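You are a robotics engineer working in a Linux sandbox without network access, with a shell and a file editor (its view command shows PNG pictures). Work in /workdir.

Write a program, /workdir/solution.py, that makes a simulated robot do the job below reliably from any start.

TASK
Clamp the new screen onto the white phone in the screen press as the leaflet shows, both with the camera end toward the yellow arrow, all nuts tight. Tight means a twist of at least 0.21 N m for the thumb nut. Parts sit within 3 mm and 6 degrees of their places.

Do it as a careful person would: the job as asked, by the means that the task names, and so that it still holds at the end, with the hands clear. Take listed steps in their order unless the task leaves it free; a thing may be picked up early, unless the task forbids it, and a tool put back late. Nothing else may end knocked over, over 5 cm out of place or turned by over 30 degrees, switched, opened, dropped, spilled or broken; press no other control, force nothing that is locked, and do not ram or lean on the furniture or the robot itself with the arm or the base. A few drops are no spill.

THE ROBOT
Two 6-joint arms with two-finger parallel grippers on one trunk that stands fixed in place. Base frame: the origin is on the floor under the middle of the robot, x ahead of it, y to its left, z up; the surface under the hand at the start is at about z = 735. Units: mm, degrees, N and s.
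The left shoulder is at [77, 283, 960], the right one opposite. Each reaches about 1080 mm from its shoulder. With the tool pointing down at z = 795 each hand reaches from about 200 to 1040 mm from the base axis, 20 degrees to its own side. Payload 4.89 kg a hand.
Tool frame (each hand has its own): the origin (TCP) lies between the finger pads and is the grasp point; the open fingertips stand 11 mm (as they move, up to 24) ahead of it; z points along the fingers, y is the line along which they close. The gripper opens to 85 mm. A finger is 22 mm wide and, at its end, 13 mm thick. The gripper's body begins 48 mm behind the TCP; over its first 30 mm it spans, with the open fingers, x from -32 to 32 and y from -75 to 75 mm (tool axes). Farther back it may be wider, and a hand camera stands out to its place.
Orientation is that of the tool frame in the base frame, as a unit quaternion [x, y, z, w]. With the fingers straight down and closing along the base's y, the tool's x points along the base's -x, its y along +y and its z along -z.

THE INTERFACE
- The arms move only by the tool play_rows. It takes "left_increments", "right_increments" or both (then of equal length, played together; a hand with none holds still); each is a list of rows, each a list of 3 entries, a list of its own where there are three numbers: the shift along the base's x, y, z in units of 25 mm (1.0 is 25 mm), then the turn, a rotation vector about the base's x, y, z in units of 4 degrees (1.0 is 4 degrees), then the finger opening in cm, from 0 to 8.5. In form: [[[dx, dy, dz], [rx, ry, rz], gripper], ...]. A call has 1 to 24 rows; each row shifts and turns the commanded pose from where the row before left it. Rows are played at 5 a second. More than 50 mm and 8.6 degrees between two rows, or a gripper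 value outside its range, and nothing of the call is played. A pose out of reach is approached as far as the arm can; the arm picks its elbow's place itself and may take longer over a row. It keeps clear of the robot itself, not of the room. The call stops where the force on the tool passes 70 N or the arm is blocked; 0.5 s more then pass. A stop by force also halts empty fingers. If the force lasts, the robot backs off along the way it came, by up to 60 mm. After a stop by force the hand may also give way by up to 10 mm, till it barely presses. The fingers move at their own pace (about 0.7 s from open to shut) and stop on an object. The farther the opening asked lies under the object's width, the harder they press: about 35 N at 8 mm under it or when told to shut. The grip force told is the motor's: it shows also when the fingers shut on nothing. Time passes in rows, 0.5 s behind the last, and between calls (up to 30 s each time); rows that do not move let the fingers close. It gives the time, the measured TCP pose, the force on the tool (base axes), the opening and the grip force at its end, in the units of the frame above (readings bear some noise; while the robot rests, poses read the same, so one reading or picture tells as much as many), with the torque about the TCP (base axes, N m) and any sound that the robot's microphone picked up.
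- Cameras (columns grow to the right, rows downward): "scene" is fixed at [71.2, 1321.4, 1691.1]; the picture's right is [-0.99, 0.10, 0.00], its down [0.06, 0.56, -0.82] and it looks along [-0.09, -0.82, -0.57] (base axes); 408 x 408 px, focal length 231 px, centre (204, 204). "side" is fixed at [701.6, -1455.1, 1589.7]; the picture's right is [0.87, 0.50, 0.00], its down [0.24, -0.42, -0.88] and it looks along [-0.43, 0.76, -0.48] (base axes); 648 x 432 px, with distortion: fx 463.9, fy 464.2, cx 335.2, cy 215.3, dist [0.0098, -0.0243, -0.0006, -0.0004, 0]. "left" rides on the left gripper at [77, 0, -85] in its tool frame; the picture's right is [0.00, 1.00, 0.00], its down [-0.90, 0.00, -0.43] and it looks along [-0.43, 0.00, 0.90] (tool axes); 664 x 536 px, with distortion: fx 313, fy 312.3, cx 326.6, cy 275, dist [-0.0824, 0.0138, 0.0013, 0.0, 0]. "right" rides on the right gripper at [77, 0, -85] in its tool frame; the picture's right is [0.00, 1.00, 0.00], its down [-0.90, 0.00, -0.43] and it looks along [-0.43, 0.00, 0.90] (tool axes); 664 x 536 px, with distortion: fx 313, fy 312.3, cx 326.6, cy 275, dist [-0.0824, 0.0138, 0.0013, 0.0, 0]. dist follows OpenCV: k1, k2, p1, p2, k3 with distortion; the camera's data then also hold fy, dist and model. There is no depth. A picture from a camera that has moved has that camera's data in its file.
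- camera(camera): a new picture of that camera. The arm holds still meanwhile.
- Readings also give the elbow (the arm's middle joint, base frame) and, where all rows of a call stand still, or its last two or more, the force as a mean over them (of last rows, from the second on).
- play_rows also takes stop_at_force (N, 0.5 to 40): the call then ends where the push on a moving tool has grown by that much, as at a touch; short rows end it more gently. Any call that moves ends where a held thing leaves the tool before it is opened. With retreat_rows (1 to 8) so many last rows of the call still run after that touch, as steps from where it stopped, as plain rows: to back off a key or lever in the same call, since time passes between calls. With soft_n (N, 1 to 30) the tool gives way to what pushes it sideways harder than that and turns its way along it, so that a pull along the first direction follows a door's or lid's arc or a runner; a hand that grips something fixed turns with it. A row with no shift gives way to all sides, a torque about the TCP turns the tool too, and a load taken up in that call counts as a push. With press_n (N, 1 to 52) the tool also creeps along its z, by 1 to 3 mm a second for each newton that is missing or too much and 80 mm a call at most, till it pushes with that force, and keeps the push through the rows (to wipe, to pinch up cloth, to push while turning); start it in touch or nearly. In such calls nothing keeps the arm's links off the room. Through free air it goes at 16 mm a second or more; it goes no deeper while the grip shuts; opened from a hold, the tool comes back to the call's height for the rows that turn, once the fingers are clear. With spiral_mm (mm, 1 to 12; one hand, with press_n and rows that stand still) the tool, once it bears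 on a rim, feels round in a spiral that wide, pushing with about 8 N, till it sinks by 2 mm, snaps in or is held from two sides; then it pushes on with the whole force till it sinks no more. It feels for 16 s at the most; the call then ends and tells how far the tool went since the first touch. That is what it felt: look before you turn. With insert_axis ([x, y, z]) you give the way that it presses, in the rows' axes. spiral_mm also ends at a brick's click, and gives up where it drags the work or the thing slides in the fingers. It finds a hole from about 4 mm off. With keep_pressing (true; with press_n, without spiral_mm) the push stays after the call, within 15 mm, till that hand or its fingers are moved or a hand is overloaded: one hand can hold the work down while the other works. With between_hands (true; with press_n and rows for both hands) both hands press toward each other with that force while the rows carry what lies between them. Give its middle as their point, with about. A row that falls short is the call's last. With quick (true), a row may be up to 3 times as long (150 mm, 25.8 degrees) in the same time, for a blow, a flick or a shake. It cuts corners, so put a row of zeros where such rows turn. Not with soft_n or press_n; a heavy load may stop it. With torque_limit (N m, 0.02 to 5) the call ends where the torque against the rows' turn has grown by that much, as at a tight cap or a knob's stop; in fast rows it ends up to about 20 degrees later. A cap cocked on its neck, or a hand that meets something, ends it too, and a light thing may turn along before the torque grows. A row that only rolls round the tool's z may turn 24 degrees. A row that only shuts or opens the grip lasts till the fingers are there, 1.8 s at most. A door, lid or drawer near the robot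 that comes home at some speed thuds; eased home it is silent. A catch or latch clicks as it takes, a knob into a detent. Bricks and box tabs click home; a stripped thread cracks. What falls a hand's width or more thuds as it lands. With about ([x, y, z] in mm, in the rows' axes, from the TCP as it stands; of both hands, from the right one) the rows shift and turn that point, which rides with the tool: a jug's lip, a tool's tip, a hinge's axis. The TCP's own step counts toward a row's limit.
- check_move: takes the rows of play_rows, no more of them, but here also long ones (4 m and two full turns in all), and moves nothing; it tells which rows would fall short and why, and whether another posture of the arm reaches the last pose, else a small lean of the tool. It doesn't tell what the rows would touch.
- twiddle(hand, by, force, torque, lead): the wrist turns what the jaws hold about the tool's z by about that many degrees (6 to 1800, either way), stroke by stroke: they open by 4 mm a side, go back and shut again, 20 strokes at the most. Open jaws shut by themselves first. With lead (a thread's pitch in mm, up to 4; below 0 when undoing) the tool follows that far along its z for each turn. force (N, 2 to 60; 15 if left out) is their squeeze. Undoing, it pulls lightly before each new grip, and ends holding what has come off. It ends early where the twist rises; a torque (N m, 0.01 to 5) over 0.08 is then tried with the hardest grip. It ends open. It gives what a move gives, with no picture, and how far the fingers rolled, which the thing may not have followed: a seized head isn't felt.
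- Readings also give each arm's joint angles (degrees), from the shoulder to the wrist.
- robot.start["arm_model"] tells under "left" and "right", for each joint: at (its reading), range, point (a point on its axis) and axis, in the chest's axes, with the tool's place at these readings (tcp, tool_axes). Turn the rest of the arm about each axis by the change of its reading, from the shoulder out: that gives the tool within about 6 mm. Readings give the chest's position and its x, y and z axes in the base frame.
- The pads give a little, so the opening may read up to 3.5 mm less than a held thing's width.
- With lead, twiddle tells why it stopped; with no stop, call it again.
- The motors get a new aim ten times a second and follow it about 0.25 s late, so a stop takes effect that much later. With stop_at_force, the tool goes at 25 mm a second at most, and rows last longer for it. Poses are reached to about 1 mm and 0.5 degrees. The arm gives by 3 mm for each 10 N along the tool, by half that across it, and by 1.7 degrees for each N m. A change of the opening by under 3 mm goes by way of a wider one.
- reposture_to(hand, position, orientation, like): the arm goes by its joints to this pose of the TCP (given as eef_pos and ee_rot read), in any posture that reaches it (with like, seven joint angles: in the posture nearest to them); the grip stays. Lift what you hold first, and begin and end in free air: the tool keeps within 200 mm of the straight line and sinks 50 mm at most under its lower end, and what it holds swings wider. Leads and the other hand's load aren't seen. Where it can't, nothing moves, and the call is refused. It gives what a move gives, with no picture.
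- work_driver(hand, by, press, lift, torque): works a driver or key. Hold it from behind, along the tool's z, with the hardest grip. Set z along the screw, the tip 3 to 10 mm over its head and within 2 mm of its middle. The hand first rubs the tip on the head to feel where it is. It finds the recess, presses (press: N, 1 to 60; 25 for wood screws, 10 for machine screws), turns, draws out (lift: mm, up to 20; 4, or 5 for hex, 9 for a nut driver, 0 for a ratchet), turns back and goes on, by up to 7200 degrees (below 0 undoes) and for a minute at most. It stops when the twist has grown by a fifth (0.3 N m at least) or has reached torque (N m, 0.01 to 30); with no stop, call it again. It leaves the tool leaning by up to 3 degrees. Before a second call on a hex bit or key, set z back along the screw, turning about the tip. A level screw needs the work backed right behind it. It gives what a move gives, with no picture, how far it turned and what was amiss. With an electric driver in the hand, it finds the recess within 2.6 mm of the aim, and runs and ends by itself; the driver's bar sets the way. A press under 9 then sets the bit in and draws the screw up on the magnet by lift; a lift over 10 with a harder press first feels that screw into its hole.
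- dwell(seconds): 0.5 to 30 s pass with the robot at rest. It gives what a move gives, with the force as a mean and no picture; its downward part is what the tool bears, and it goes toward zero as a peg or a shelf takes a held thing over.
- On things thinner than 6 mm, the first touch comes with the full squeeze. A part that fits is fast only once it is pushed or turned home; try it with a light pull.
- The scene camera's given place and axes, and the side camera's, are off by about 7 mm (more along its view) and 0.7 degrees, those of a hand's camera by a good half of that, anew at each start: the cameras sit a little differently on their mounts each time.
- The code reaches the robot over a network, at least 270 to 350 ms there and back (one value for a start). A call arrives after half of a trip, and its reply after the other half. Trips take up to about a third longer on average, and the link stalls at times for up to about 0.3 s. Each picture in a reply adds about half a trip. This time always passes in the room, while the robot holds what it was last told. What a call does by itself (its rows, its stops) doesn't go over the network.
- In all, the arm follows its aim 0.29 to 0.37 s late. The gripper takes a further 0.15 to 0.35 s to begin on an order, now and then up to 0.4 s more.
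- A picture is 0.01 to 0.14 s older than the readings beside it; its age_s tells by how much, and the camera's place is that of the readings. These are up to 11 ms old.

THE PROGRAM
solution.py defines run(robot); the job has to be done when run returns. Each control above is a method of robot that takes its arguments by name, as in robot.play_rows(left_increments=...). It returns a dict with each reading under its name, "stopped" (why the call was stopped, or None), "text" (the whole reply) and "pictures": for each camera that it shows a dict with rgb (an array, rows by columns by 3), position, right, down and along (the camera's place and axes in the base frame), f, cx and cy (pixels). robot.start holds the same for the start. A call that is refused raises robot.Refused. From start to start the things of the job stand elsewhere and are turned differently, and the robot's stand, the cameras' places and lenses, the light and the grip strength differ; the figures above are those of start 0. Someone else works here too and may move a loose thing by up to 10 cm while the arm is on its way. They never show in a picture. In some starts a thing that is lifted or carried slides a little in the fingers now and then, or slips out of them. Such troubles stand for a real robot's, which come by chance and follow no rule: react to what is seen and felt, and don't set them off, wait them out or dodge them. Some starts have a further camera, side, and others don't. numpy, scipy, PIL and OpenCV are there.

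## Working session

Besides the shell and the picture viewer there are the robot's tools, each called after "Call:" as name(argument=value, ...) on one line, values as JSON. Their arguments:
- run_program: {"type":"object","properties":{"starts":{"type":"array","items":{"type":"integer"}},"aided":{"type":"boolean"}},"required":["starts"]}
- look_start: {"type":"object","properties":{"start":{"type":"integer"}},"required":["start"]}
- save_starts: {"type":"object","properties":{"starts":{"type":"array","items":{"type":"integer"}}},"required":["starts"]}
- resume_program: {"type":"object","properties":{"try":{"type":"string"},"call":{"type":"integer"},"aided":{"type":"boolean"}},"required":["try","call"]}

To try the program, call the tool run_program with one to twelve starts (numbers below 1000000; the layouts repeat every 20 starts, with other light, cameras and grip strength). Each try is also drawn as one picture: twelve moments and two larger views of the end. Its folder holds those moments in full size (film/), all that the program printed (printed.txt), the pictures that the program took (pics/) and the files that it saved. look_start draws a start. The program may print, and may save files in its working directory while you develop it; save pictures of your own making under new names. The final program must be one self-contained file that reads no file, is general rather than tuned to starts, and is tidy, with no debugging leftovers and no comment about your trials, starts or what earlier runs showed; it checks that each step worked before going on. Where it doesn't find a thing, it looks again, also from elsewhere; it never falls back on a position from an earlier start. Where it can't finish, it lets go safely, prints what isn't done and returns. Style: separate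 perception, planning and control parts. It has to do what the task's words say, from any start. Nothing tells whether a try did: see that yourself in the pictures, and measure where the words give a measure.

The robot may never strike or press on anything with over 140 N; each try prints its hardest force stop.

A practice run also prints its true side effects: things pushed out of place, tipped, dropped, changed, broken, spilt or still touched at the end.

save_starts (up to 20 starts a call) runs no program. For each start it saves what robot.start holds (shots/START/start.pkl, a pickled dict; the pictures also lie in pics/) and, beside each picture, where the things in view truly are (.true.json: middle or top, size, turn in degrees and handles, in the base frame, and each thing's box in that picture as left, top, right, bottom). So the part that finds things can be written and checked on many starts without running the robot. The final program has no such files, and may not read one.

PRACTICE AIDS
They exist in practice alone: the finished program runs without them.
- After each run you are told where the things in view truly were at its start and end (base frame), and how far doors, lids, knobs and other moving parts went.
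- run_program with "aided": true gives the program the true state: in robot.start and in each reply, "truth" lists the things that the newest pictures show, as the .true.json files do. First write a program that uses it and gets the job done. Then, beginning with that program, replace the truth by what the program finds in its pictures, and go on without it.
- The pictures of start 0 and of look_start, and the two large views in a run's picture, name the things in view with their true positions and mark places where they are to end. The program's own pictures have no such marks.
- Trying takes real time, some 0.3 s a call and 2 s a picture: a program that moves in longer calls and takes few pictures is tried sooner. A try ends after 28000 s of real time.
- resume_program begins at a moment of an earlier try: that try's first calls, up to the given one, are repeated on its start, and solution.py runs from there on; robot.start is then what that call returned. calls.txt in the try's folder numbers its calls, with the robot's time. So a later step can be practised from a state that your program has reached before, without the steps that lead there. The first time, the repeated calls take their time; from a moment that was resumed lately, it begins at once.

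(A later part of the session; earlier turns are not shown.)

```bash
cd /workdir/dev; cat src/45_bench.py
```

```text
class Bench:
    """What is known of the mat, the press, the parts in the press and the loose parts."""

    SEARCH_MARGIN = 80.0

    def __init__(self, mat):
        self.lay_mat(mat)
        self.press = None
        self.loose = []
        self.mounted = []       # posed in the press's frame
        self.views = []         # those of the last update
        self.failures = []      # pairs of a thing and the tool pose at which handling it went wrong

    def lay_mat(self, mat):
        self.mat, self.level = mat, mat.p[2]
        self.grid = Grid(mat.raised(5), (MAT.length + 300, MAT.width + 300), 1.5)
        self.unexplained = np.zeros(self.grid.shape, bool)          # on the mat
        self.clutter = ~self.grid.cover(MAT.body(mat, 15))          # around it, where no bare table was seen

    def ribs(self):
        return standing_on(self.mat, RIB, RIBS)

    def press_parts(self):
        return [Thing(PRESS, self.press)] + uprights(self.press)

    def stud_bodies(self):
        return [stud.body() for stud in standing_on(self.press, STUD, STUDS)]

    def placed(self, seat):
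        """A thing given in the press's frame, in the base frame."""
        return Thing(seat.kind, self.press @ seat.pose)

    def stack(self):
        return [self.placed(seat) for seat in self.mounted]

    def stack_bodies(self):
        return [thing.body(0.5) for thing in self.stack()]

    def of_kind(self, kind):
        return [thing for thing in self.loose if thing.kind is kind]

    def missing(self):
        known = [thing.kind for thing in self.loose + self.mounted]
        return [kind for kind in PARTS if known.count(kind) < kind.count]

    def next_of_kind(self, kind):
        """The loose parts to choose from; one that fell on the stack has to go first."""
        stack, parts = Thing(BED, self.press), self.of_kind(kind)
        return [part for part in parts if part.overlap(stack)[0] > 0] or parts

    def failures_at(self, thing):
        return [tool for missed, tool in self.failures
                if missed.kind is thing.kind and np.linalg.norm(missed.pose.p - thing.pose.p) < thing.kind.width / 2]

    def top_view(self, views, height):
        size = np.array([MAT.length, MAT.width]) + 2 * self.SEARCH_MARGIN
        return TopView(views, self.mat.raised(height), size)

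    def measure_press(self, views, hidden_by=()):
        """Follow the press in new views; tells whether it stands where it was."""
        hidden_by = list(hidden_by) + self.stack_bodies()
        seen = fit_pose(PRESS, self.press, views, LEVEL, NARROW, hidden_by)
        if seen.quality < 0.7:
            seen = clearest([seen, confirm(PRESS, self.press, views, LEVEL, (10,) + WIDE, hidden_by)])
        if seen.quality > 0.5:
            self.press = seen.pose
        return seen.quality > 0.5

    def find_press(self, views):
        """Search the views for the press; tells whether it is there."""
        if self.press and self.measure_press(views):
            return True
        found = [confirm(PRESS, guess, views, LEVEL if self.mounted else UPRIGHT, (12, 9) + WIDE)
                 for guess in itertools.islice(self.top_view(views, PRESS.height).proposals(PRESS), 4)]
        best = clearest(found)
        if best is None or best.quality < 0.3:
            return False
        self.press = best.pose
        return True

    def calibrate(self, mount, views):
        """Fit a hand camera's mount and the press to each other; tells whether they agree."""
        tries, hidden_by = [], self.stack_bodies()
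        for depth in 0, 7, -7, 14, -14:
            mount.values = mount.nominal + [0, 0, depth, 0, 0, 0]
            guess = fit_pose(PRESS, self.press, views, UPRIGHT, (12, 9) + WIDE, hidden_by).pose
            tries.append((fit_pose(PRESS, guess, views, UPRIGHT, (14, 10) + WIDE, hidden_by, mount), mount.values))
            if tries[-1][0].quality > 0.92:
                break
        seen, mount.values = max(tries, key=lambda pair: pair[0].quality)
        self.press, mount.calibrated = seen.pose.levelled(), seen.quality > 0.8
        return mount.calibrated

    def measure_mat(self, views):
        """Place the mat exactly, level with the foot of the press."""
        guess = find_mat(views, self.press.p[2] - PRESS.height) or self.mat
        self.lay_mat(fit_mat(guess, self.press, views, [thing.body(1) for thing in self.press_parts() + self.loose]))

    def update(self, views):
        """Find the parts that lie flat on the mat; others, and those out of sight, stay as they are known."""
        in_sight = [thing for thing in self.loose
                    if not thing.is_overturned and any(self.in_sight(thing, view) for view in views)]
        unseen = [thing for thing in self.loose if thing not in in_sight]
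        found = [follow(thing, views, self.stud_bodies()) for thing in in_sight]
        top_view = self.top_view(views, 10.0)
        for kind in PARTS:
            found += self.search(kind, top_view, self.distinct(found, unseen) + self.stack())
        self.loose = [self.grounded(thing) for thing in self.distinct(found, unseen)]
        self.views = views
        self.mark_unexplained(views)

    def find_lost(self):
        """Search the last views for missing parts, which may stand on edge, lie face down or lie on the press."""
        while self.missing():
            backdrops = [self.backdrop(view) for view in self.views]
            found = [Silhouette(kind, self.views, backdrops, self.level).search(self.mat) for kind in self.missing()]
            found.sort(key=lambda pair: -pair[1] * pair[0].kind.length * pair[0].kind.width)
            thing = next(filter(None, (self.checked(thing) for thing, _ in found)), None)
            if thing is None:
                return
            self.loose.append(thing)
            self.mark_unexplained(self.views)

    def checked(self, silhouette):
        """The part that a silhouette stands for, or None; one that lies flat has to show its edges too."""
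        kind, side = silhouette.kind, silhouette.upper_side
        if side.tilt < STEEP and silhouette.quality > 0.2:
            seen = confirm_loose(kind, side, self.views, self.stud_bodies())
            if kind.back and seen.quality < 0.8:
                back = confirm_loose(kind.back, side, self.views, self.stud_bodies())
                seen = clearest([seen, Thing(kind, back.turned_over().pose, min(back.quality, FAIR_QUALITY))])
            is_new = not any(coincide(seen, other) for other in self.of_kind(kind))
            return seen if seen.quality >= MIN_QUALITY and is_new else None
        return Thing(kind, silhouette.pose if kind.back else side, MIN_QUALITY) if silhouette.quality > 0.4 else None

    def in_sight(self, thing, view):
        beside_press = thing.overlap(Thing(PRESS, self.press))[0] == 0
        blockers = [part.body() for part in self.press_parts() + self.stack()] if beside_press else []
        return share_in_sight(thing, view, view.without(blockers, 0)) > 0.7

    def search(self, kind, top_view, known):
        """Sightings of a kind beside the press, beyond those that are clearly known, until there are enough."""
        def is_new(guess):
            on_press = within(Thing(PRESS, self.press).footprint(), guess.p) > 0
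            return not on_press and not any(coincide(Thing(kind, guess), thing) for thing in clear)

        clear, found = [thing for thing in known if thing.quality > 0.8], []
        guesses = filter(is_new, top_view.proposals(kind))
        while sum(thing.kind is kind for thing in clear) < kind.count and len(found) < 3 * kind.count + 1:
            guess = next(guesses, None)
            if guess is None:
                break
            if kind not in LAYERS:
                guess = guess.at_height(self.level + kind.height)
            seen = confirm_loose(kind, guess, top_view.views, self.stud_bodies())
            seen.quality *= any(share_in_sight(seen, view) > 0.6 for view in top_view.views)
            found.append(seen)
            if seen.quality > 0.8 and not any(coincide(seen, thing) for thing in clear):
                clear.append(seen)
        return found

    def backdrop(self, view):
        """The pixels of a view that look as the known things would make them look, and those that do not."""
        layers = [thing for thing in self.stack() if thing.kind in LAYERS]
        on_mat, on_stack = view.covered_by([MAT.body(self.mat, -3)]), view.covered_by([t.body(1) for t in layers], 1)
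        on_press = view.covered_by([PRESS.body(self.press, 1)])
        usual = (colour_mask(view, "blue") | colour_mask(view, "wood") & ~on_mat
                 | on_press & colour_mask(view, "dark") & ~colour_mask(view, "pale"))
        predictable = on_mat & ~on_stack
        for outline, colour in layers[-1].kind.paint if layers else []:
            painted = view.covered_by([layers[-1].pose.apply(lifted(outline, 0))])
            usual, predictable = np.where(painted, colour_mask(view, colour), usual), predictable | painted
        others = [thing.body(1) for thing in uprights(self.press) + self.loose + self.stack()[len(layers):]]
        shown = view.without(others + [self.press.apply(lifted(PRESS.paint[-1][0], 0))], 1)
        strange = cv2.morphologyEx((predictable & ~usual).astype(np.uint8), cv2.MORPH_OPEN, np.ones((5, 5)))
        dark_fringe = cv2.dilate(strange * colour_mask(view, "dark"), np.ones((3, 3)))      # blue bleeds into it
        return shown & usual & (dark_fringe == 0), shown & (strange > 0)

    def distinct(self, found, unseen):
        """The best sightings, with no thing twice and no more of a kind than there are."""
        found = [thing for thing in found if thing.quality >= MIN_QUALITY and thing.pose.tilt <= STEEP]
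        found, kept = sorted(found, key=lambda thing: -thing.quality), []
        for thing in sorted(found + unseen, key=lambda thing: thing.quality < FAIR_QUALITY):
            rivals = kept + [part for part in self.stack() if part.kind is thing.kind]
            if sum(other.kind is thing.kind for other in rivals) < thing.kind.count:
                if not any(coincide(thing, other) for other in rivals):
                    kept.append(thing)
        return kept

    def grounded(self, thing):
        """The thing, raised if it was measured as sunk into the mat or the table."""
        floor = self.level - MAT.height * (within(MAT.body(self.mat)[:4, :2], thing.pose.p) < 0)
        sunk = floor + thing.kind.height / 2 - thing.middle[2]
        return Thing(thing.kind, thing.pose.raised(max(0.0, sunk)), thing.quality)

    def mark_unexplained(self, views):
        """Note where the mat and the table are covered by something that is none of the known things."""
        grid, known = self.grid, [thing.body(1.5) for thing in self.loose + self.stack() + self.press_parts()]
        seen, blue, wood = np.zeros((3, *grid.shape), bool)
        for view in views:
            pixels = view.project(grid.points)
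            shown = view.shows(pixels, view.without(known))
            seen |= shown
            blue |= shown & lookup(pixels, colour_mask(view, "blue"))
            wood |= shown & lookup(pixels, colour_mask(view, "wood"))
        vacant = ~np.any([grid.cover(body) for body in known], axis=0)
        strange = np.where(seen, ~blue, self.unexplained) & grid.cover(MAT.body(self.mat, -6))
        self.unexplained = grid.without_specks(strange & vacant, 1.5)
        self.clutter = grid.without_specks(self.clutter & ~wood & vacant, 8)

    def lies_on(self, upper, lower):
        """Whether one thing rests on another: by whose outline shows there, else by their heights."""
        area, middle = lower.overlap(upper)
        if upper is lower or area < 2:
            return False
        if max(upper.pose.tilt, lower.pose.tilt) > STEEP:
            return upper.pose.tilt > lower.pose.tilt
        shown = share_shown_over(upper, lower, self.views), share_shown_over(lower, upper, self.views)
        if None not in shown and abs(shown[0] - shown[1]) > 0.3:
            return shown[0] > shown[1]
        return upper.top_at(middle) > lower.top_at(middle)

    def covers(self, thing):
        return [other for other in self.loose if self.lies_on(other, thing)]

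    def seen_in(self, seat, views):
        """The part that the views show in a seat, or None; a nut may stand anywhere on its stud."""
        kind, place = seat.kind, self.placed(seat).pose
        hidden_by = [part.body() for part in uprights(self.press)] if kind in LAYERS else self.stud_bodies()
        if kind is BUFFER:      # black on dark grey, it shows best by hiding the bar under it
            foot = place.apply(lifted(kind.patches[0][0], -kind.height))
            hidden = colour_share("dark", foot, views, [view.without(hidden_by) for view in views]) or 0.0
            return Thing(kind, place, hidden) if hidden > 0.6 else None
        if kind is NUT:
            guesses = [place.nudged([0, 0, z, 0, 0, yaw]) for z in (0, 6, 12) for yaw in (0, 18)]
            spread, highest = ON_THREAD, 16.0
        else:
            guesses, spread, highest = [place], SEATED, 3.0
        seen = clearest(confirm(kind, guess, views, spread, WIDE[1:], hidden_by) for guess in guesses)
        offset = place.inverse() @ seen.pose
        in_line = kind.is_round or (abs(wrap(offset.yaw, kind.symmetry)) < 4 and offset.tilt < 4)
        in_place = np.linalg.norm(offset.p[:2]) < 2.5 and -4 < offset.p[2] < highest
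        return seen if seen.quality > 0.5 and in_line and in_place else None

    def mount(self, seat):
        if seat not in self.mounted:
            self.mounted.append(seat)
        self.loose = [thing for thing in self.loose if not coincide(thing, self.placed(seat))]
```

```bash
cd /workdir/dev; cat src/40_find.py
```

```text
# =============================================================================
# Perception: finding the mat and the things on it
# =============================================================================

class Grid:
    """A level grid of points, to lay pictures out as seen from above."""

    def __init__(self, frame, size, step):
        self.frame, self.step = frame, step
        self.half = np.ceil(np.array(size) / 2 / step).astype(int)
        xs, ys = np.meshgrid(*[np.arange(-n, n + 1) * step for n in self.half])
        self.points = frame.apply(np.stack([xs, ys, np.zeros_like(xs)], -1))
        self.shape = xs.shape

    def cells(self, points):
        """Column and row of base-frame points."""
        return (points[..., :2] - self.frame.p[:2]) @ self.frame.R[:2, :2] / self.step + self.half

    def cover(self, outline):
        mask = np.zeros(self.shape, np.uint8)
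        cv2.fillConvexPoly(mask, cv2.convexHull((self.cells(outline) * 16).round().astype(np.int32)), 1, shift=4)
        return mask > 0

    def disc(self, radius):
        return cv2.getStructuringElement(cv2.MORPH_ELLIPSE, (2 * int(round(radius / self.step)) + 1,) * 2)

    def without_specks(self, mask, radius):
        return cv2.morphologyEx(mask.astype(np.uint8), cv2.MORPH_OPEN, self.disc(radius)) > 0


MIN_QUALITY = 0.6       # under this, a sighting is not believed
FAIR_QUALITY = 0.75     # believed, but searched for anew at each look
MAT_COLOUR = np.array([84.0, 140.0, 194.0])
CLIPPED = 245.0
WARM_COLOURS = ("orange", "yellow", "brass")
ANY_HUE = (-60, 300)
COLOURS = {  # ranges of hue, saturation and value, once the light is evened out on the mat
    "blue": [(180, 232, 0.3, 1, 0.12, 9)],
    "wood": [(12, 45, 0.25, 0.8, 0.25, 9)],
    "red": [(-14, 12, 0.35, 1, 0.45, 9)],
    "orange": [(10, 34, 0.4, 1, 0.6, 9), (25, 50, 0.2, 0.44, 0.82, 9)],       # plain, and with a gleam on it
    "yellow": [(37, 85, 0.2, 1, 0.5, 9)],
    "green": [(90, 170, 0.15, 1, 0.3, 9)],
    "brass": [(35, 100, 0.2, 1, 0.5, 9), (*ANY_HUE, 0, 0.25, 0.62, 9)],
    "pale": [(*ANY_HUE, 0, 0.27, 0.6, 9)],
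    "grey": [(*ANY_HUE, 0, 0.3, 0.2, 0.62)],
    "rubber": [(*ANY_HUE, 0, 0.35, 0.2, 0.45)],
    "dark": [(*ANY_HUE, 0, 0.4, 0, 0.8)]}


def hue_saturation_value(image):
    smooth = cv2.GaussianBlur(image.astype(np.float32), (0, 0), 0.6)
    hue, saturation, value = cv2.split(cv2.cvtColor(smooth / 255, cv2.COLOR_RGB2HSV))
    return np.dstack([(hue + 60) % 360 - 60, saturation, value])


def in_range(channels, limits):
    return cv2.inRange(channels, limits[::2], limits[1::2]) > 0


def mat_pixels(view):
    return in_range(hue_saturation_value(view.image), (198, 228, 0.47, 1, 0.15, 9)) & view.free


def evened_out(view):
    """The picture as it would be in the light in which the mat has its usual colour."""
    mat = view.image[mat_pixels(view)]
    if len(mat) < 2000:
        return view.image
    unclipped = mat[mat.max(1) < CLIPPED]
    tint = np.median(unclipped if len(unclipped) > 200 else mat, axis=0)
    return view.image * MAT_COLOUR / (tint / tint[1] * np.median(mat[:, 1]))


def colour_mask(view, colour):
    """The pixels of a view that have the named colour. Overexposed, all warm colours look alike."""
    if not view.colours:
        image = evened_out(view)
        channels = hue_saturation_value(image)
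        glare = (view.image[..., 0] > CLIPPED) & (view.image[..., 1] > 170) & (image[..., 2] < 0.9 * image[..., 1])
        for name, ranges in COLOURS.items():
            matches = [in_range(channels, limits) for limits in ranges]
            view.colours[name] = np.any(matches + [glare] * (name in WARM_COLOURS), axis=0)
    return view.colours[colour]


def find_mat(views, level):
    """The rough pose of the blue mat, or None."""
    grid = Grid(Pose(p=(600, 0, level)), (1200, 2000), 4.0)
    blue = np.any([lookup(view.project(grid.points), mat_pixels(view)) for view in views], axis=0)
    blue = cv2.morphologyEx(grid.without_specks(blue, 4).astype(np.uint8), cv2.MORPH_CLOSE, grid.disc(30))
    _, labels, stats, _ = cv2.connectedComponentsWithStats(blue)
    areas = stats[1:, cv2.CC_STAT_AREA] * grid.step ** 2
    if not len(areas) or areas.max() < 150 ** 2:
        return None
    centre, size, yaw = cv2.minAreaRect(grid.points[labels == areas.argmax() + 1][:, :2].astype(np.float32))
    return Pose.level(*centre, level, wrap(yaw + 90 * (size[0] > size[1]), 180))


def fit_mat(guess, press, views, hidden_by):
    """The mat's exact pose, turned so that its ribs are on the half where the press does not stand."""
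    if guess.inverse().apply(press.p)[0] > 0:
        guess = guess.nudged(HALF_TURN)
    return fit_pose(MAT, guess, views, LEVEL, (5, 4) + NARROW, hidden_by).pose


class TopView:
    """What several views show on one level plane, as the share of each colour in each cell."""

    def __init__(self, views, frame, size):
        self.views, self.grid, self.maps = views, Grid(frame, size, 2.0), {}
        self.pixels = [view.project(self.grid.points) for view in views]
        self.weights = []
        for view, pixels in zip(views, self.pixels):
            ray = view.camera().p - self.grid.points
            steep = ray[..., 2] / np.linalg.norm(ray, axis=-1)
            self.weights.append(view.shows(pixels) * steep ** 6)
        self.total = np.sum(self.weights, axis=0)

    def share(self, colour):
        if colour not in self.maps:
            votes = sum(weight * lookup(pixels, colour_mask(view, colour))
                        for view, pixels, weight in zip(self.views, self.pixels, self.weights))
            share = np.where(self.total > 0, votes / (self.total + 1e-9), 0.3).astype(np.float32)
            self.maps[colour] = cv2.GaussianBlur(share, (0, 0), 0.7)
        return self.maps[colour]

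    def proposals(self, kind):
        """Poses at which the colours look like this kind of thing, best first."""
        grid, stride, border = self.grid, 1 if kind.width < 40 else 2, int(kind.length / 2)
        painted = np.max([self.share(colour) for _, colour, weight in kind.patches if weight > 0], axis=0)
        reach = max(1, int(kind.width / grid.step / 1.5)) | 1
        seeds = np.argwhere(cv2.blur(painted, (reach, reach))[::stride, ::stride] > 0.45)[:, ::-1] * stride
        strides = np.array([1, grid.shape[1] + 2 * border])
        places = (seeds + border) @ strides
        yaws = [0] if kind.is_round else np.arange(0, kind.symmetry, 5)
        scores = np.ones((len(yaws), len(seeds)), np.float32)
        for points, colour, weight in kind.patches[::-1]:
            layer = np.pad(self.share(colour), border, constant_values=0.3).ravel()
            for row, yaw in zip(scores, yaws):
                alive = row > 0.45
                offsets = np.rint(points[:32] @ turn([0, 0, yaw])[:2, :2].T / grid.step).astype(int) @ strides
                share = layer[offsets[:, None] + places[alive]].mean(0).clip(0, 1)
                row[alive] *= (share if weight > 0 else 1 + weight * share) ** (1.5 / len(kind.patches))
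        off_mat = -within(MAT.outline, (seeds - grid.half) * grid.step)
        scores = (scores > 0.45) * (scores + 0.1 * (off_mat < 25))
        while scores.any():
            best, seed = np.unravel_index(scores.argmax(), scores.shape)
            place = grid.points[seeds[seed, 1], seeds[seed, 0]]
            yield Pose.level(*place, grid.frame.yaw + yaws[best])
            apart = (seeds - seeds[seed]) * grid.step @ turn([0, 0, yaws[best]])[:2, :2]
            scores[:, (abs(apart) < (0.7 * kind.length, 0.7 * kind.width)).all(1)] = 0


def colour_share(colour, points, views, masks):
    """The share of the points that the views show in a colour; None if too few of them are in sight."""
    hits = []
    for view, mask in zip(views, masks):
        pixels = view.project(points)
        hits.extend(lookup(pixels[view.shows(pixels, mask)], colour_mask(view, colour)))
    return np.mean(hits) if len(hits) > 0.2 * len(points) else None


def colour_score(kind, pose, views, hidden_by=()):
    """The share of sample points with the right colour, in the patch where it is lowest."""
    if kind is PRESS:
        hidden_by = [*hidden_by, *(part.body(1) for part in uprights(pose))]
    masks, shares = [view.without(hidden_by) for view in views], []
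    for points, colour, weight in kind.patches:
        share = colour_share(colour, pose.apply(lifted(points, 0)), views, masks)
        if share is not None:
            shares.append(share if weight > 0 else 1 + 0.7 * weight * share)
    return min(shares, default=0.0)


def share_in_sight(thing, view, mask=None):
    return view.shows(view.project(thing.pose.apply(thing.kind.edges[:, :3])), mask).mean()


def screen_faces_forward(pose, views):
    """Whether the screen's lens and slot are at the pose's +x end rather than at the other."""
    def darkness(end):
        contrast = []
        for view in views:
            marks, frame = (view.project(end.apply(lifted(SCREEN_MARKS + (dx, 0), 0))) for dx in (0, 5.5))
            if view.shows(marks).all() and view.shows(frame).all():
                dark, light = (view.sample(pixels[None])[0].mean() for pixels in (marks, frame))
                contrast.append(1 - dark / max(light, 1))
        return np.mean(contrast) if contrast else 0.15

    return darkness(pose) >= darkness(pose.nudged(HALF_TURN))


def confirm(kind, guess, views, spread, reaches=WIDE, hidden_by=()):
    """The thing fitted from a guess, with a quality from its edges and its colours."""
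    views = [view for view in views if share_in_sight(Thing(kind, guess), view) > 0.25]
    if not views:
        return Thing(kind, guess, 0.0)
    fit = fit_pose(kind, guess, views, spread, reaches, hidden_by)
    pose = fit.pose
    if kind is SCREEN and not screen_faces_forward(pose, views):
        pose = pose.nudged(HALF_TURN)
    return Thing(kind, pose, fit.quality * min(1.0, colour_score(kind, pose, views, hidden_by) / 0.7))


def confirm_loose(kind, guess, views, hidden_by):
    """As `confirm`, for a part that may lie aslant on something, or a nut with its collar up."""
    stereo = sum(share_in_sight(Thing(kind, guess), view) > 0.5 for view in views) > 1
    spread = LOOSE if stereo or kind in LAYERS else NEARLY_LEVEL
    best = confirm(kind, guess, views, spread, WIDE, hidden_by)
    if kind in LAYERS and 0.15 < best.quality < 0.88:
        level = best.pose.levelled()
        for roll, pitch in (12, 0), (-12, 0), (0, 9), (0, -9):
            other = confirm(kind, level.nudged([0, 0, 2, roll, pitch, 0]), views, spread, WIDE, hidden_by)
            if other.quality > best.quality + 0.03:
                best = other
    if kind is NUT and 0.3 < best.quality < 0.85:
        back = confirm(NUT.back, best.pose.levelled().at_height(guess.p[2]), views, spread, WIDE, hidden_by)
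        if back.quality > max(best.quality + 0.08, FAIR_QUALITY):
            return Thing(NUT, back.turned_over().pose, FAIR_QUALITY)
    return best


def follow(thing, views, hidden_by):
    """A known thing as new views show it; it keeps its height and slant unless it has moved."""
    steady = confirm(thing.kind, thing.pose, views, STEADY, NARROW, hidden_by)
    if steady.quality > 0.85:
        return steady
    moved = confirm_loose(thing.kind, thing.pose, views, hidden_by)
    if moved.is_face_down or moved.quality > max(steady.quality + 0.05, MIN_QUALITY):
        return moved
    if steady.quality < MIN_QUALITY and colour_score(thing.kind, thing.pose, views, hidden_by) > 0.45:
        return Thing(thing.kind, thing.pose, MIN_QUALITY)
    return steady


class Silhouette:
    """Finds a part that may lie in any way, as the pose in which it best covers what is strange in the views.
    `backdrops` has two masks for each view: the pixels that look as they would without it, and those that do not."""

    # how many poses go on, how far they are varied, and at how many points they are judged
    STAGES = [(400, 9, 64), (150, 6, 96), (60, 4, 128), (20, 2.5, 256), (8, 1.5, 512), (3, 0.8, 1024)]

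    def __init__(self, kind, views, backdrops, floor):
        self.kind, self.views, self.floor = kind, views, floor
        self.random = np.random.default_rng(0)
        points, self.normals, colours = kind.skin
        self.points = points + kind.height / 2 * UP
        colours = np.where(np.isin(colours, (HOLE, "rubber")), "dark", colours)
        names, self.colours = np.unique(colours, return_inverse=True)
        self.evidence = [np.array([self.weigh(colour_mask(view, name), *backdrop) for name in names])
                         for view, backdrop in zip(views, backdrops)]

    @staticmethod
    def weigh(has_colour, usual, strange):
        """From -1 to 1, how far each pixel speaks for a spot of one colour being seen there."""
        votes = strange * (0.5 + 0.5 * has_colour) - (usual & ~has_colour)
        return cv2.GaussianBlur(votes.astype(np.float32), (0, 0), 1.0)

    def scores(self, axes, middles, count):
        """For many poses at once: the evidence within the outline, and the size of the outline in the views."""
        points = self.points[:count] @ axes.transpose(0, 2, 1) + middles[:, None]
        score, size = -0.02 * np.maximum(0, self.floor - points[..., 2].min(1)), 0.0
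        for view, evidence in zip(self.views, self.evidence):
            rays = view.camera().p - middles
            rays = np.einsum("nij,ni->nj", axes, rays / np.linalg.norm(rays, axis=1, keepdims=True))
            facing, pixels = np.maximum(0, rays @ self.normals[:count].T), view.project(points)
            columns, rows = np.moveaxis(np.clip(np.rint(pixels), 0, np.array(view.free.shape[::-1]) - 1), -1, 0)
            score += (facing * evidence[self.colours[:count], rows.astype(int), columns.astype(int)]).mean(1)
            size += (facing * view.shows(pixels)).mean(1)
        return score, size

    def starts(self, mat):
        """Random poses near the places over the mat that look strange from all sides, the best first."""
        corner = np.array([MAT.length / 2 + 30, MAT.width / 2 + 30, 45])
        places = mat.raised(45).apply(self.random.uniform(-corner, corner, (200000, 3)))
        votes = sum(lookup(view.project(places), evidence.max(0)) for view, evidence in zip(self.views, self.evidence))
        middles = self.random.choice(places[np.argsort(-votes)[:int(4 * self.kind.length)]], 12000)
        middles += self.random.normal(0, np.array([0.12, 0.12, 0.05]) * self.kind.length, middles.shape)
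        axes = Rotation.from_quat(self.random.normal(size=(len(middles), 4))).as_matrix()
        order = np.argsort(-self.scores(axes, middles, 64)[0])
        return axes[order], middles[order]

    def improve(self, axes, middles, spread, count):
        """For each pose the best of some random changes of it, sorted from the best on."""
        tries, turning = 120000 // (len(axes) * count) + 2, 120 / np.sqrt(self.kind.length * self.kind.width)
        steps = self.random.normal(0, spread, (tries * len(axes), 6))
        steps[:len(axes)] = 0
        axes = turn(turning * steps[:, :3]) @ np.tile(axes, (tries, 1, 1))
        middles = 0.6 * steps[:, 3:] + np.tile(middles, (tries, 1))
        scores = self.scores(axes, middles, count)[0].reshape(tries, -1)
        chosen = np.ravel_multi_index((scores.argmax(0), np.arange(scores.shape[1])), scores.shape)
        chosen = chosen[np.argsort(-scores.max(0))]
        return axes[chosen], middles[chosen]

    def search(self, mat):
        """The best fitting thing and its score; its quality is the share of its outline that is borne out."""
        axes, middles = self.starts(mat)
        for keep, spread, count in self.STAGES:
            for _ in range(2):
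                axes, middles = self.improve(axes[:keep], middles[:keep], spread, count)
        (score,), (size,) = self.scores(axes[:1], middles[:1], len(self.points))
        pose = Pose(axes[0], middles[0]).advanced(self.kind.height / 2)
        return Thing(self.kind, pose, score / max(size, 0.3)), score


def share_shown_over(thing, other, views):
    """How much of a thing's outline shows where it crosses another thing; None if out of sight."""
    crossing = within(other.footprint(), thing.pose.apply(thing.kind.edges[:, :3])) > 1.5
    matches = [Match(thing.kind, thing.pose, view, view.free, 1.5) for view in views]
    expected = sum(match.expected[crossing].sum() for match in matches)
    return sum(match.agreeing(thing.pose)[crossing].sum() for match in matches) / expected if expected > 3 else None


def coincide(one, other):
    """Whether two sightings can only be one and the same thing."""
    if one.kind is not other.kind and not (one.kind in LAYERS and other.kind in LAYERS):
        return False
    shared = one.overlap(other)[0] / (one.kind.length * one.kind.width)
    return shared > (0.4 if one.kind is other.kind else 0.8)
```

```bash
cd /workdir/dev; cat t63.py t48.py t65.py exp6.py ed.py build.sh; cat dbg.py
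```

```text
from t48 import *
for run,ns,m in ('023_start136',range(59,66),12),('023_start136',range(74,81),14),('022_start4',range(115,122),8),('022_start8',range(132,139),8):
    b,V=bench_from(run,ns,m);side=list(V[0].o['pictures'])[0]
    b.loose=[t for t in b.loose if t.kind is not NUT or t.is_face_down];print(run,len(b.loose),ps(b.mat))
    arm=Arm(FakeRobot(int(run.split('start')[1])),side);arm.aim=arm.aim.at_height(860)
    g,s=next_move(b.placed(seats()[14]),arm,b,[]);print('  ->',gs(g),bool(s))
    held=g.held();b.loose.remove(g.thing);t0=time.time();T=Terrain(b);S=free_spots(NUT,g.thing.pose,T);n=[]
    for k,spot in enumerate(S):
        n+=[f'{k}:{p.p[:2].round()} h{p.heading:.0f} t{p.tilt:.0f} z{p.p[2]-b.level:.0f}' for p in poses_to_let_go(held,g.width,spot,T) if arm.reaches(p) and arm.reaches(p.raised(85))]
    print('    ',can_be_tipped(held),len(S),len(n),n[:4],round(time.time()-t0,1))
from t43 import *
from lost import have
def plan(b,arm,seat):
    t0=time.time();g,s=next_move(b.placed(seat),arm,b,[])
    if g is None: return print('   no plan',[len(ways_to_shift(t,b)) for t in b.of_kind(seat.kind)])
    print('  ->',gs(g),bool(s),f'{time.time()-t0:.1f}s')
    if not s and not isinstance(g,Push):
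        held=g.held();b.loose.remove(g.thing);T=Terrain(b);n=[]
        for spot in free_spots(held.kind,g.thing.pose,T):
            P=poses_to_let_go(held,g.width,spot,T);n.append([f'{p.tilt:.0f}/{p.p[2]-b.level:.0f}/{int(arm.reaches(p))}' for p in P])
        print('     lean',round(lean_to_lay_flat(held)),can_be_tipped(held),n);b.loose.append(g.thing)
if __name__=='__main__':
  for run,lo,hi,m in ('017_start5',95,124,0),('017_start7',120,130,3),('017_start11',101,119,5),('017_start9',77,81,5),('018_start129',20,26,2),('016_start126',13,19,1),('016_start114',22,28,3):
    ns=[n for n in have(run,lo,hi) if lv(run,n).o[list(lv(run,n).o['pictures'])[0]+'_grip_width']>80][:8]
    b,V=bench_from(run,ns,m);seat=seats()[m];side=list(V[0].o['pictures'])[0]
    b.find_lost();print(run,[k.name for k in b.missing()],[(ps(b.press.inverse()@t.pose),round(t.quality,2),t.is_face_down) for t in b.of_kind(seat.kind)])
    arm=Arm(FakeRobot(int(run.split('start')[1])),side);arm.aim=arm.aim.at_height(860);plan(b,arm,seat)
  b,V=bench_from('018_start123',range(1,8));arm=Arm(FakeRobot(3),'left')
  for k in 1,2,4:
    t=b.of_kind(seats()[k].kind)[0];b.loose.remove(t);b.loose.append(Thing(t.kind,t.turned_over().pose,.75));print(t.kind.name);plan(b,arm,seats()[k])
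from t48 import *
b,V=bench_from('025_start7',range(70,77),11);side='left'
arm=Arm(FakeRobot(7),side);arm.aim=Pose(downward(-10.5,-30),(413.5,-140.2,773))
t=min(b.of_kind(NUT),key=lambda t:np.linalg.norm(t.pose.p[:2]-[416,-141]));b.loose.remove(t);t=Thing(NUT,t.turned_over().pose,.75);b.loose.append(t)
g=[p for p in grasps_of(t,b,True) if can_be_tipped(p.held()) and abs(wrap(p.pose.heading+10.5))<10][0]
held=g.held();b.loose.remove(t);T=Terrain(b);S=free_spots(NUT,t.pose,T);n=0
for k,spot in enumerate(S):
    for p in poses_to_let_go(held,g.width,spot,T):
        j=arm.chain.solve(p)
        if j is not None and arm.reaches(p.raised(85)) and n<3:
            n+=1;print(k,p.p,round(p.heading),j,'\n',arm.chain.forward(j)[2][3:].round().tolist())
print(ps(b.mat))
im=np.dstack([b.clutter*255]*3).astype(np.uint8);im[b.grid.cover(MAT.body(b.mat))]=(200,100,0)
a=draw(lv('025_start7',72),mask=False);c=cv2.imread('/workdir/shots/7/pics/000_scene.png');c=cv2.resize(c,(536,536))
cv2.imwrite('/tmp/a.png',np.hstack([cv2.resize(im[::-1],(455,536)),a,c]))
v=lv('025_start7',77);print(ps(v.tool))

def _flip(job,t):
    b,arm=job.bench,job.arm
    b.loose.remove(t);t=Thing(NUT,t.turned_over().pose,.75);b.loose.append(t)
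    plan,_=cheapest([(0,p,None) for p in grasps_of(t,b,True) if can_be_tipped(p.held())],arm)
    if plan is None: return log('NO PRETEND PLAN')
    job.hand.hover(plan);job.hand.pick(plan);job.hand.set_aside(t.pose);st(arm,'tipped')
    t=b.loose[-1];p=t.middle*[1,1,0]+[0,0,750]
    job.scout.look_from([[viewpoint(p,h,0,230) for h in(0,40,-40)]]);log('PRETEND',ps(t.pose),'pic',_n[0],_truth(p))
    T=_near(p)
    if T and 60<T['tilt']<120:
        t=Thing(NUT,Pose(turn([0,0,np.degrees(np.arctan2(t.pose.R[1,2],t.pose.R[0,2]))])@turn([0,90,0]),T['centre']).advanced(7),.6);b.loose[-1]=t
        plan,_=cheapest([(0,q,None) for q in topplings_of(t,b)],arm);job.hand.hover(plan);job.hand.shove(plan)
    job.scout.survey();log('AFTER PRETEND',_truth(p))
_seen=[]
def _look(s):
    reply=s.robot.camera(camera=s.side);_seen.append(reply.get('truth',[]))
    return s.view_of(reply['pictures'][s.side])
Arm.look=_look
def _near(p,k=1): return min([t for T in _seen[-k:] for t in T if t['name']=='thumb nut'],key=lambda t:np.linalg.norm(np.subtract(t['centre'],p)),default=None)
def _truth(p):
    t=_near(p,7 if len(_seen)>7 and _J[0].arm.opening>80 else 1);return t and (t['centre'],t['tilt'],t['foot_top_z'])
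_sv=Scout.survey
def _survey(s):
    _sv(s);log('   TRUTH nuts',sorted({(tuple(t['centre']),t['tilt']) for T in _seen[-7:] for t in T if t['name']=='thumb nut' and t['tilt']>10}),'| down',[(t.middle.round().tolist(),round(t.pose.tilt),bool(t.is_face_down)) for t in s.bench.of_kind(NUT) if t.is_overturned])
Scout.survey=_survey
def _jobrun(job):
    park(job.idle)
    for seat in job.seats[:11]: job.persist(job.fit_part,seat)
    for k in range(3):
        job.scout.survey()
        try:_flip(job,[t for t in job.bench.of_kind(NUT) if not t.is_overturned][0])
        except Setback: job.get_clear()
    for seat in job.seats[11:]: job.persist(job.fit_nut,seat)
    job.tighten_nuts()
Job.run=_jobrun
def sub(f,a,b):
    f='/workdir/dev/src/'+f;s=open(f).read();assert s.count(a)==1,(f,a,s.count(a));open(f,'w').write(s.replace(a,b))
def cut(f,a,z,b=''):
    f='/workdir/dev/src/'+f;s=open(f).read();assert s.count(a)==1,(f,a,s.count(a));i=s.index(a);j=s.index(z,i+1) if z else len(s);open(f,'w').write(s[:i]+b+s[j:])
cd /workdir/dev; cat src/*.py "$@" > /workdir/solution.py; python -m pyflakes /workdir/solution.py 2>/dev/null; python -c "import ast;ast.parse(open('/workdir/solution.py').read())"

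import pickle,time,traceback,re
np.set_printoptions(precision=2,suppress=True,linewidth=170)
_log=open('log.txt','w');_n=[0];_calls=[0];_J=[None]
def ps(p): return f"({p.p[0]:.1f},{p.p[1]:.1f},{p.p[2]:.1f}) y{p.yaw:.1f} t{p.tilt:.1f}"
def log(*a): print(*a,file=_log,flush=True)
def _extra(a): return [l for l in a.reply['text'].split('\n') if not l.startswith(('left','right','chest','clock','stopped'))] or ''
def st(a,tag): log(f"  [{tag}] #{_calls[0]} t={a.reply['clock']} {ps(a.pose)} F{a.force} w={a.opening} g={a.reply[a.side+'_gripper_force']}", (a.reply['stopped'] or '')[:60 if 'changed by' in (a.reply['stopped'] or '') else 300], _extra(a))
class _R:
    def __init__(s,r): s._r=r;s.start=r.start;s.Refused=r.Refused
    def __getattr__(s,k):
        f=getattr(s._r,k)
        def g(**kw):
            _calls[0]+=1;o=f(**kw)
            if k=='camera':
                _n[0]+=1;a=_J[0].arm;b=_J[0].bench
                pickle.dump({**a.reply,**o,'mount':a.mount.values,'press':(b.press.R,b.press.p) if b and b.press else None,'held':(a.held.kind.name,a.held.pose.R,a.held.pose.p) if a.held else None},open(f'v{_n[0]:03d}.pkl','wb'))
            if k!='check_move' and k!='camera' and any('sound' in x or 'hear' in x for x in o): log('    SOUND',_calls[0],[(x,o[x]) for x in o if 'sound' in x or 'hear' in x])
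            if k=='check_move' and any('fall short' in x for x in o): log('    check_move:',o['text'][:110].replace('\n',' '))
            return o
        return g
def _wrap(cls,name,after=None,before=None):
    f=getattr(cls,name)
    def g(s,*a,**k):
        if before: before(s,*a,**k)
        r=f(s,*a,**k)
        if after: after(s,r,*a,**k)
        return r
    setattr(cls,name,g)
def _things(b): return '; '.join(f'{t.kind.name[:6]} {ps(t.pose)} q{t.quality:.2f}' for t in b.loose)
_wrap(Job,'__init__',lambda s,r,*a:_J.__setitem__(0,s))
_wrap(Job,'persist',before=lambda s,step,seat:log(f'== {step.__name__} {seat.kind.name} #{_calls[0]} t={s.arm.reply["clock"]}'))
_wrap(Job,'take_stock',before=lambda s,seat:st(s.arm,'TAKE STOCK'))
_wrap(Scout,'survey',lambda s,r,*a:log(f'  survey {s.arm.side} pic{_n[0]} press {ps(s.bench.press)} mount {s.arm.mount.values-s.arm.mount.nominal} unexpl {int(s.bench.unexplained.sum()*2.25)}\n     ',_things(s.bench)))
_wrap(Scout,'check_seat',lambda s,r,seat:log(f'  seat pic{_n[0]} q{r.quality:.2f} {ps(s.bench.placed(seat).pose.inverse()@r.pose)}'))
_wrap(Handler,'hover',lambda s,r,g:log(f'  hover pic{_n[0]+1} {g.thing.kind.name} {ps(g.thing.pose)} h{g.pose.heading:.0f} tilt{g.pose.tilt:.0f} {type(g).__name__} c{g.cost:.1f}'))
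_wrap(Handler,'reach_down',lambda s,r,g:st(s.arm,f'down dz={(g.pose.inverse()@s.arm.pose).p}'),lambda s,g:log(f'  {type(g).__name__} {g.thing.kind.name} {ps(g.thing.pose)} q{g.thing.quality:.2f} h{g.pose.heading:.0f} {g.held().pose.p if isinstance(g,Grasp) else g.way} tilt{g.pose.tilt:.0f} open{g.opening:.0f} depth{g.depth:.1f} cost{g.cost:.1f}'))
_wrap(Handler,'pick',lambda s,r,g:st(s.arm,'picked'))
_wrap(Handler,'set_aside',lambda s,r,o,**k:log('  set aside',ps(s.bench.loose[-1].pose)))
_h=[None]
_wrap(Handler,'aim_at',lambda s,r,seat:log(f'  aim pic{_n[0]} held {s.arm.held.pose.p} d{(_h[0].inverse()@s.arm.held.pose).p}{turn_vector((_h[0].inverse()@s.arm.held.pose).R)} q{_q[-2:]} dpress {s.bench.press.p-_h[1].p}'),lambda s,seat:_h.__setitem__(slice(None),[s.arm.held.pose,s.bench.press]))
_wrap(Handler,'push_home',lambda s,r,g,e:st(s.arm,f'pushed {s.arm.pose.p-g.p}'))
_wrap(Arm,'feel',lambda s,r,g,f,**k:r and st(s,f'  touch{f} left {s.pose.p[2]-g.p[2]:.1f}'))
_wrap(Arm,'feel_for_hole',lambda s,r:st(s,'spiral'))
_wrap(Arm,'twiddle',lambda s,r,by,k:st(s,f'twiddle {by:.0f} {k} T{s.reply[s.side+"_torque"]}'))
_wrap(Arm,'settle',lambda s,r,g,*a:(_calls[0]-_c0[0]>3 or np.linalg.norm(s.pose.p-g.p)>1) and log(f'    settle n={_calls[0]-_c0[0]} {s.pose.p-g.p}'),lambda s,g,*a:_c0.__setitem__(0,_calls[0]));_c0=[0]
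_wrap(Arm,'trim',before=lambda s:s.aim.gap_to(s.pose)[0]>3.5 and log(f'    off #{_calls[0]} {s.pose.p-s.aim.p} F{s.force}'))
_wrap(Handler,'shove',lambda s,r,g:st(s.arm,'shoved'))
_wrap(Handler,'catches_on_guides',lambda s,r,h:st(s.arm,f'guides pic{_n[0]} caught={r} q{_q[-2:]} {turn_vector(s.arm.load().pose.R.T@_L[0].pose.R)}'));_L=[None]
_wrap(Handler,'measure_load',lambda s,r,v:_L.__setitem__(0,r))
_wrap(Bench,'checked',lambda s,r,t:log(f'  silhouette {t.kind.name} {ps(s.press.inverse()@t.pose)} down={t.is_face_down} q{t.quality:.2f} ->',r and f'{ps(r.pose)} down={r.is_face_down} q{r.quality:.2f}'))
_wrap(Job,'tighten',lambda s,r,seat:log(f'  GAVE {r:.2f}'))
_wrap(Job,'employ',lambda s,r,a,i:log('ARM',a.side))
_wrap(Scout,'glance',lambda s,r:log(f'    glance pic{_n[0]} n={len(s.bench.loose)}'))
_q=[];_fp=fit_pose
def fit_pose(*a,**k):
    r=_fp(*a,**k);_q.append(round(float(r.quality),2));del _q[:-4];return r
_si=Setback.__init__
def _sinit(s,m): _si(s,m);log(f'!! SETBACK #{_calls[0]} pic{_n[0]} q{_q}',m)
Setback.__init__=_sinit
_run=run
def run(robot):
    try:_run(_R(robot))
    except Exception: log(traceback.format_exc());raise
    log('END',_calls[0],_n[0],_J[0].arm.reply['clock'])
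```

```bash
cd /workdir/dev; cat t24.py; cat src/30_view.py
```

```text
from show import *
class FakeRobot:
    def __init__(s,n): s.start=pickle.load(open(f'/workdir/shots/{n%20}/start.pkl','rb'))
    def check_move(s,**k): return {}
def bench_from(run,ns,mounted=0):
    V=[lv(run,n) for n in ns]
    if ns[0]==1:
        w=lv(run,8)
        for v in V:v.mount.values=w.mount.values;v.press=w.press
    b=Bench(find_mat(V[:4],737));b.press=V[-1].press;b.mounted=seats()[:mounted]
    b.measure_press(V);b.measure_mat(V);b.update(V);return b,V
def things(b):
    for t in b.loose: print('  ',t.kind.name,ps(t.pose),f'q{t.quality:.2f}')
def gs(g): return f'{g.thing.kind.name} h{g.pose.heading:.0f} o{g.held().pose.p[0]:.0f} tilt{g.pose.tilt:.0f} r{g.held().pose.tilt:.0f} g{(g.opening-g.thing.kind.width)/2:.1f} d{g.depth:.1f} c{g.cost:.1f}'
if __name__=='__main__':
    b,V=bench_from('012_start111',range(16,23),2)
    v=lv('012_start111',23);b.update([v]);things(b)
    for t in b.loose:
        if t.kind in (PAD,SCREEN):
            print(t.kind.name,[c.kind.name for c in b.covers(t)])
            for g in sorted(grasps_of(t,b),key=lambda g:g.cost)[:6]:print(gs(g))
    print([t.kind.name for t in obstacles_to(SCREEN,b)])


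# =============================================================================
# Perception: cameras and model fitting
# =============================================================================

class Mount:
    """How a hand camera really sits: a lever from the TCP and a twist, in its reported axes."""

    SPREAD = np.array([4.0, 4.0, 7.0, 0.4, 0.4, 0.4])

    def __init__(self, picture, tool):
        axes = reported_axes(picture)
        self.nominal = np.r_[axes.T @ (np.array(picture["position"]) - tool.p), 0, 0, 0]
        self.values = self.nominal.copy()
        self.calibrated = False


def reported_axes(picture):
    u, _, vt = np.linalg.svd(np.array([picture["right"], picture["down"], picture["along"]]).T)
    return u @ vt


class View:
    """One picture with the geometry that belongs to it; a fixed camera has no tool."""

    def __init__(self, picture, tool=None, opening=None, mount=None):
        self.image = np.asarray(picture["rgb"])[..., :3].astype(np.float32)
        self.focal = np.array([picture["f"], picture.get("fy", picture["f"])])
        self.centre = np.array([picture["cx"], picture["cy"]])
        self.distortion = np.array(picture.get("dist", np.zeros(5)), float)
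        self.axes, self.tool = reported_axes(picture), tool or Pose()
        self.mount = mount or Mount(picture, self.tool)
        self.colours = {}
        self.free = np.zeros(self.image.shape[:2], bool)
        self.free[3:-3, 3:-3] = True
        if tool:
            self.free = self.without([tool.apply(block) for block in hand_blocks(opening)], 5)

    def camera(self, values=None):
        values = self.mount.values if values is None else values
        return Pose(self.axes @ turn(values[3:]), self.tool.p + self.axes @ values[:3])

    def project(self, points, camera=None):
        """Pixels of base-frame points; points out of sight land far outside the picture."""
        local = (camera or self.camera()).inverse().apply(points)
        depth = np.maximum(local[..., 2], 1.0)
        x, y = local[..., 0] / depth, local[..., 1] / depth
        k1, k2, p1, p2, k3 = self.distortion
        r2 = np.minimum(x * x + y * y, 3.0)
        gain = 1 + r2 * (k1 + r2 * (k2 + r2 * k3))
        u = x * gain + 2 * p1 * x * y + p2 * (r2 + 2 * x * x)
        v = y * gain + 2 * p2 * x * y + p1 * (r2 + 2 * y * y)
        return np.clip(np.stack([u, v], -1) * self.focal + self.centre, -4000, 4000)

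    def covered_by(self, bodies, margin=0):
        """The mask of the pixels that the given convex bodies cover."""
        covered = np.zeros(self.free.shape, np.uint8)
        for body in bodies:
            between = (body[:, None] + body[None]).reshape(-1, 3) / 2
            cv2.fillConvexPoly(covered, cv2.convexHull(self.project(between).round().astype(np.int32)), 1)
        return cv2.dilate(covered, np.ones((2 * margin + 1,) * 2, np.uint8)) > 0

    def without(self, bodies, margin=2):
        """The mask of usable pixels, less those that the given convex bodies cover."""
        return self.free & ~self.covered_by(bodies, margin) if len(bodies) else self.free

    def sample(self, pixels, method=cv2.INTER_LINEAR):
        pixels = pixels.astype(np.float32)
        return cv2.remap(self.image, pixels[..., 0], pixels[..., 1], method)

    def shows(self, pixels, mask=None):
        return lookup(pixels, self.free if mask is None else mask)

    def nearest_edges(self, pixels, normals, inside, reach):
        """Offset along each normal to the best colour edge, and that edge's strength."""
        steps = np.arange(-reach - 1, reach + 1.01, 0.5)
        line = pixels[:, None] + steps[None, :, None] * normals[:, None]
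        across = 0.7 * (normals[:, ::-1] * [1, -1])[:, None]
        profile = sum(self.sample(line + k * across, method=cv2.INTER_CUBIC) for k in (-1, 0, 1)) / 3
        change = profile[:, 2:] - profile[:, :-2]
        strength = np.linalg.norm(change, axis=2) * (change.sum(2) * inside[:, None] <= 0)
        before, here, after = strength[:, :-2], strength[:, 1:-1], strength[:, 2:]
        steps = steps[2:-2]
        merit = np.where((here >= before) & (here > after), here * np.exp(-(steps / reach) ** 2), 0)
        best = (np.arange(len(pixels)), merit.argmax(1))
        bend = np.minimum(before[best] - 2 * here[best] + after[best], -1e-6)
        offset = steps[best[1]] + np.clip(0.25 * (before[best] - after[best]) / bend, -0.25, 0.25)
        return offset, np.where(merit[best] > 0, here[best], 0)


class Match:
    """The edge points of a thing paired with the edges that one view shows."""

    MIN_STRENGTH = 9.0

    def __init__(self, kind, pose, view, mask, reach):
        camera = view.camera()
        points, outward = pose.apply(kind.edges[:, :3]), kind.edges[:, 3:6] @ pose.R.T
        pixels = view.project(points, camera)
        along = view.project(points + 0.1 * np.cross(pose.R[:, 2], outward), camera) - pixels
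        normals = along[:, ::-1] * [-1, 1] / (np.linalg.norm(along, axis=1, keepdims=True) + 1e-9)
        facing = ((camera.p - points) * outward).sum(1)
        expected = view.shows(pixels, mask) & (facing * kind.edges[:, 7] >= 0)
        offset, strength = view.nearest_edges(pixels, normals, kind.edges[:, 6], reach)
        found = expected & (strength > self.MIN_STRENGTH)
        self.view, self.expected, self.found = view, expected, found
        self.points, self.normals = kind.edges[found, :3], normals[found]
        self.targets = (pixels + offset[:, None] * normals)[found]

    def errors(self, pose, mount_values=None):
        pixels = self.view.project(pose.apply(self.points), self.view.camera(mount_values))
        return ((pixels - self.targets) * self.normals).sum(1)

    def agreeing(self, pose):
        """For each edge point, whether the view shows an edge just there."""
        close = self.found.copy()
        close[self.found] = np.abs(self.errors(pose)) < 0.9
        return close


WIDE, NARROW = (7, 5, 3, 2, 1.5, 1.5), (3, 2, 1.5, 1.5)
LOOSE = (20, 20, 8, 10, 10, 20)
LEVEL = (20, 20, 0.01, 0.01, 0.01, 20)
UPRIGHT = (20, 20, 10, 0.01, 0.01, 20)
NEARLY_LEVEL = (20, 20, 0.2, 1, 1, 20)
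STEADY = (1.5, 1.5, 0.1, 0.1, 0.1, 1.5)
SEATED = (1, 1, 0.5, 0.3, 0.3, 2)
ON_THREAD = (0.3, 0.3, 5, 1, 1, 20)


def fit_pose(kind, guess, views, spread=LOOSE, reaches=WIDE, hidden_by=(), mount=None):
    """Refine a pose on the edges in the views; `spread` is how far each of its six
    coordinates may be off. With `mount`, that camera is calibrated along with it.
    The quality of the resulting thing is the share of its edges that the views show."""
    masks = [view.without(hidden_by) for view in views]
    weight = 1 / np.r_[spread, Mount.SPREAD if mount else []]
    state = np.r_[np.zeros(6), mount.values - mount.nominal if mount else []]

    def errors(matches, x):
        pose = guess.nudged(x[:6])
        return np.concatenate([m.errors(pose, mount.nominal + x[6:] if mount else None) for m in matches])

    for reach in reaches:
        matches = [Match(kind, guess.nudged(state[:6]), view, mask, reach) for view, mask in zip(views, masks)]
        error = errors(matches, state)
        slope = np.array([errors(matches, state + 0.01 * unit) - error for unit in np.eye(len(state))]).T / 0.01
        step = np.zeros(len(state))
        for scale in (1.0, 0.6, 0.4, 0.3, 0.25):
            trust = 1 / (1 + ((error + slope @ step) / (scale * reach)) ** 2)
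            step = -np.linalg.solve((slope.T * trust) @ slope + np.diag(weight ** 2),
                                    (slope.T * trust) @ error + weight ** 2 * state)
        state = state + step
        if mount:
            mount.values = mount.nominal + state[6:]
    pose = guess.nudged(state[:6])
    agreeing, expected = np.sum([(m.agreeing(pose).sum(), m.expected.sum()) for m in matches], axis=0)
    return Thing(kind, pose, agreeing / max(expected, 12))
```

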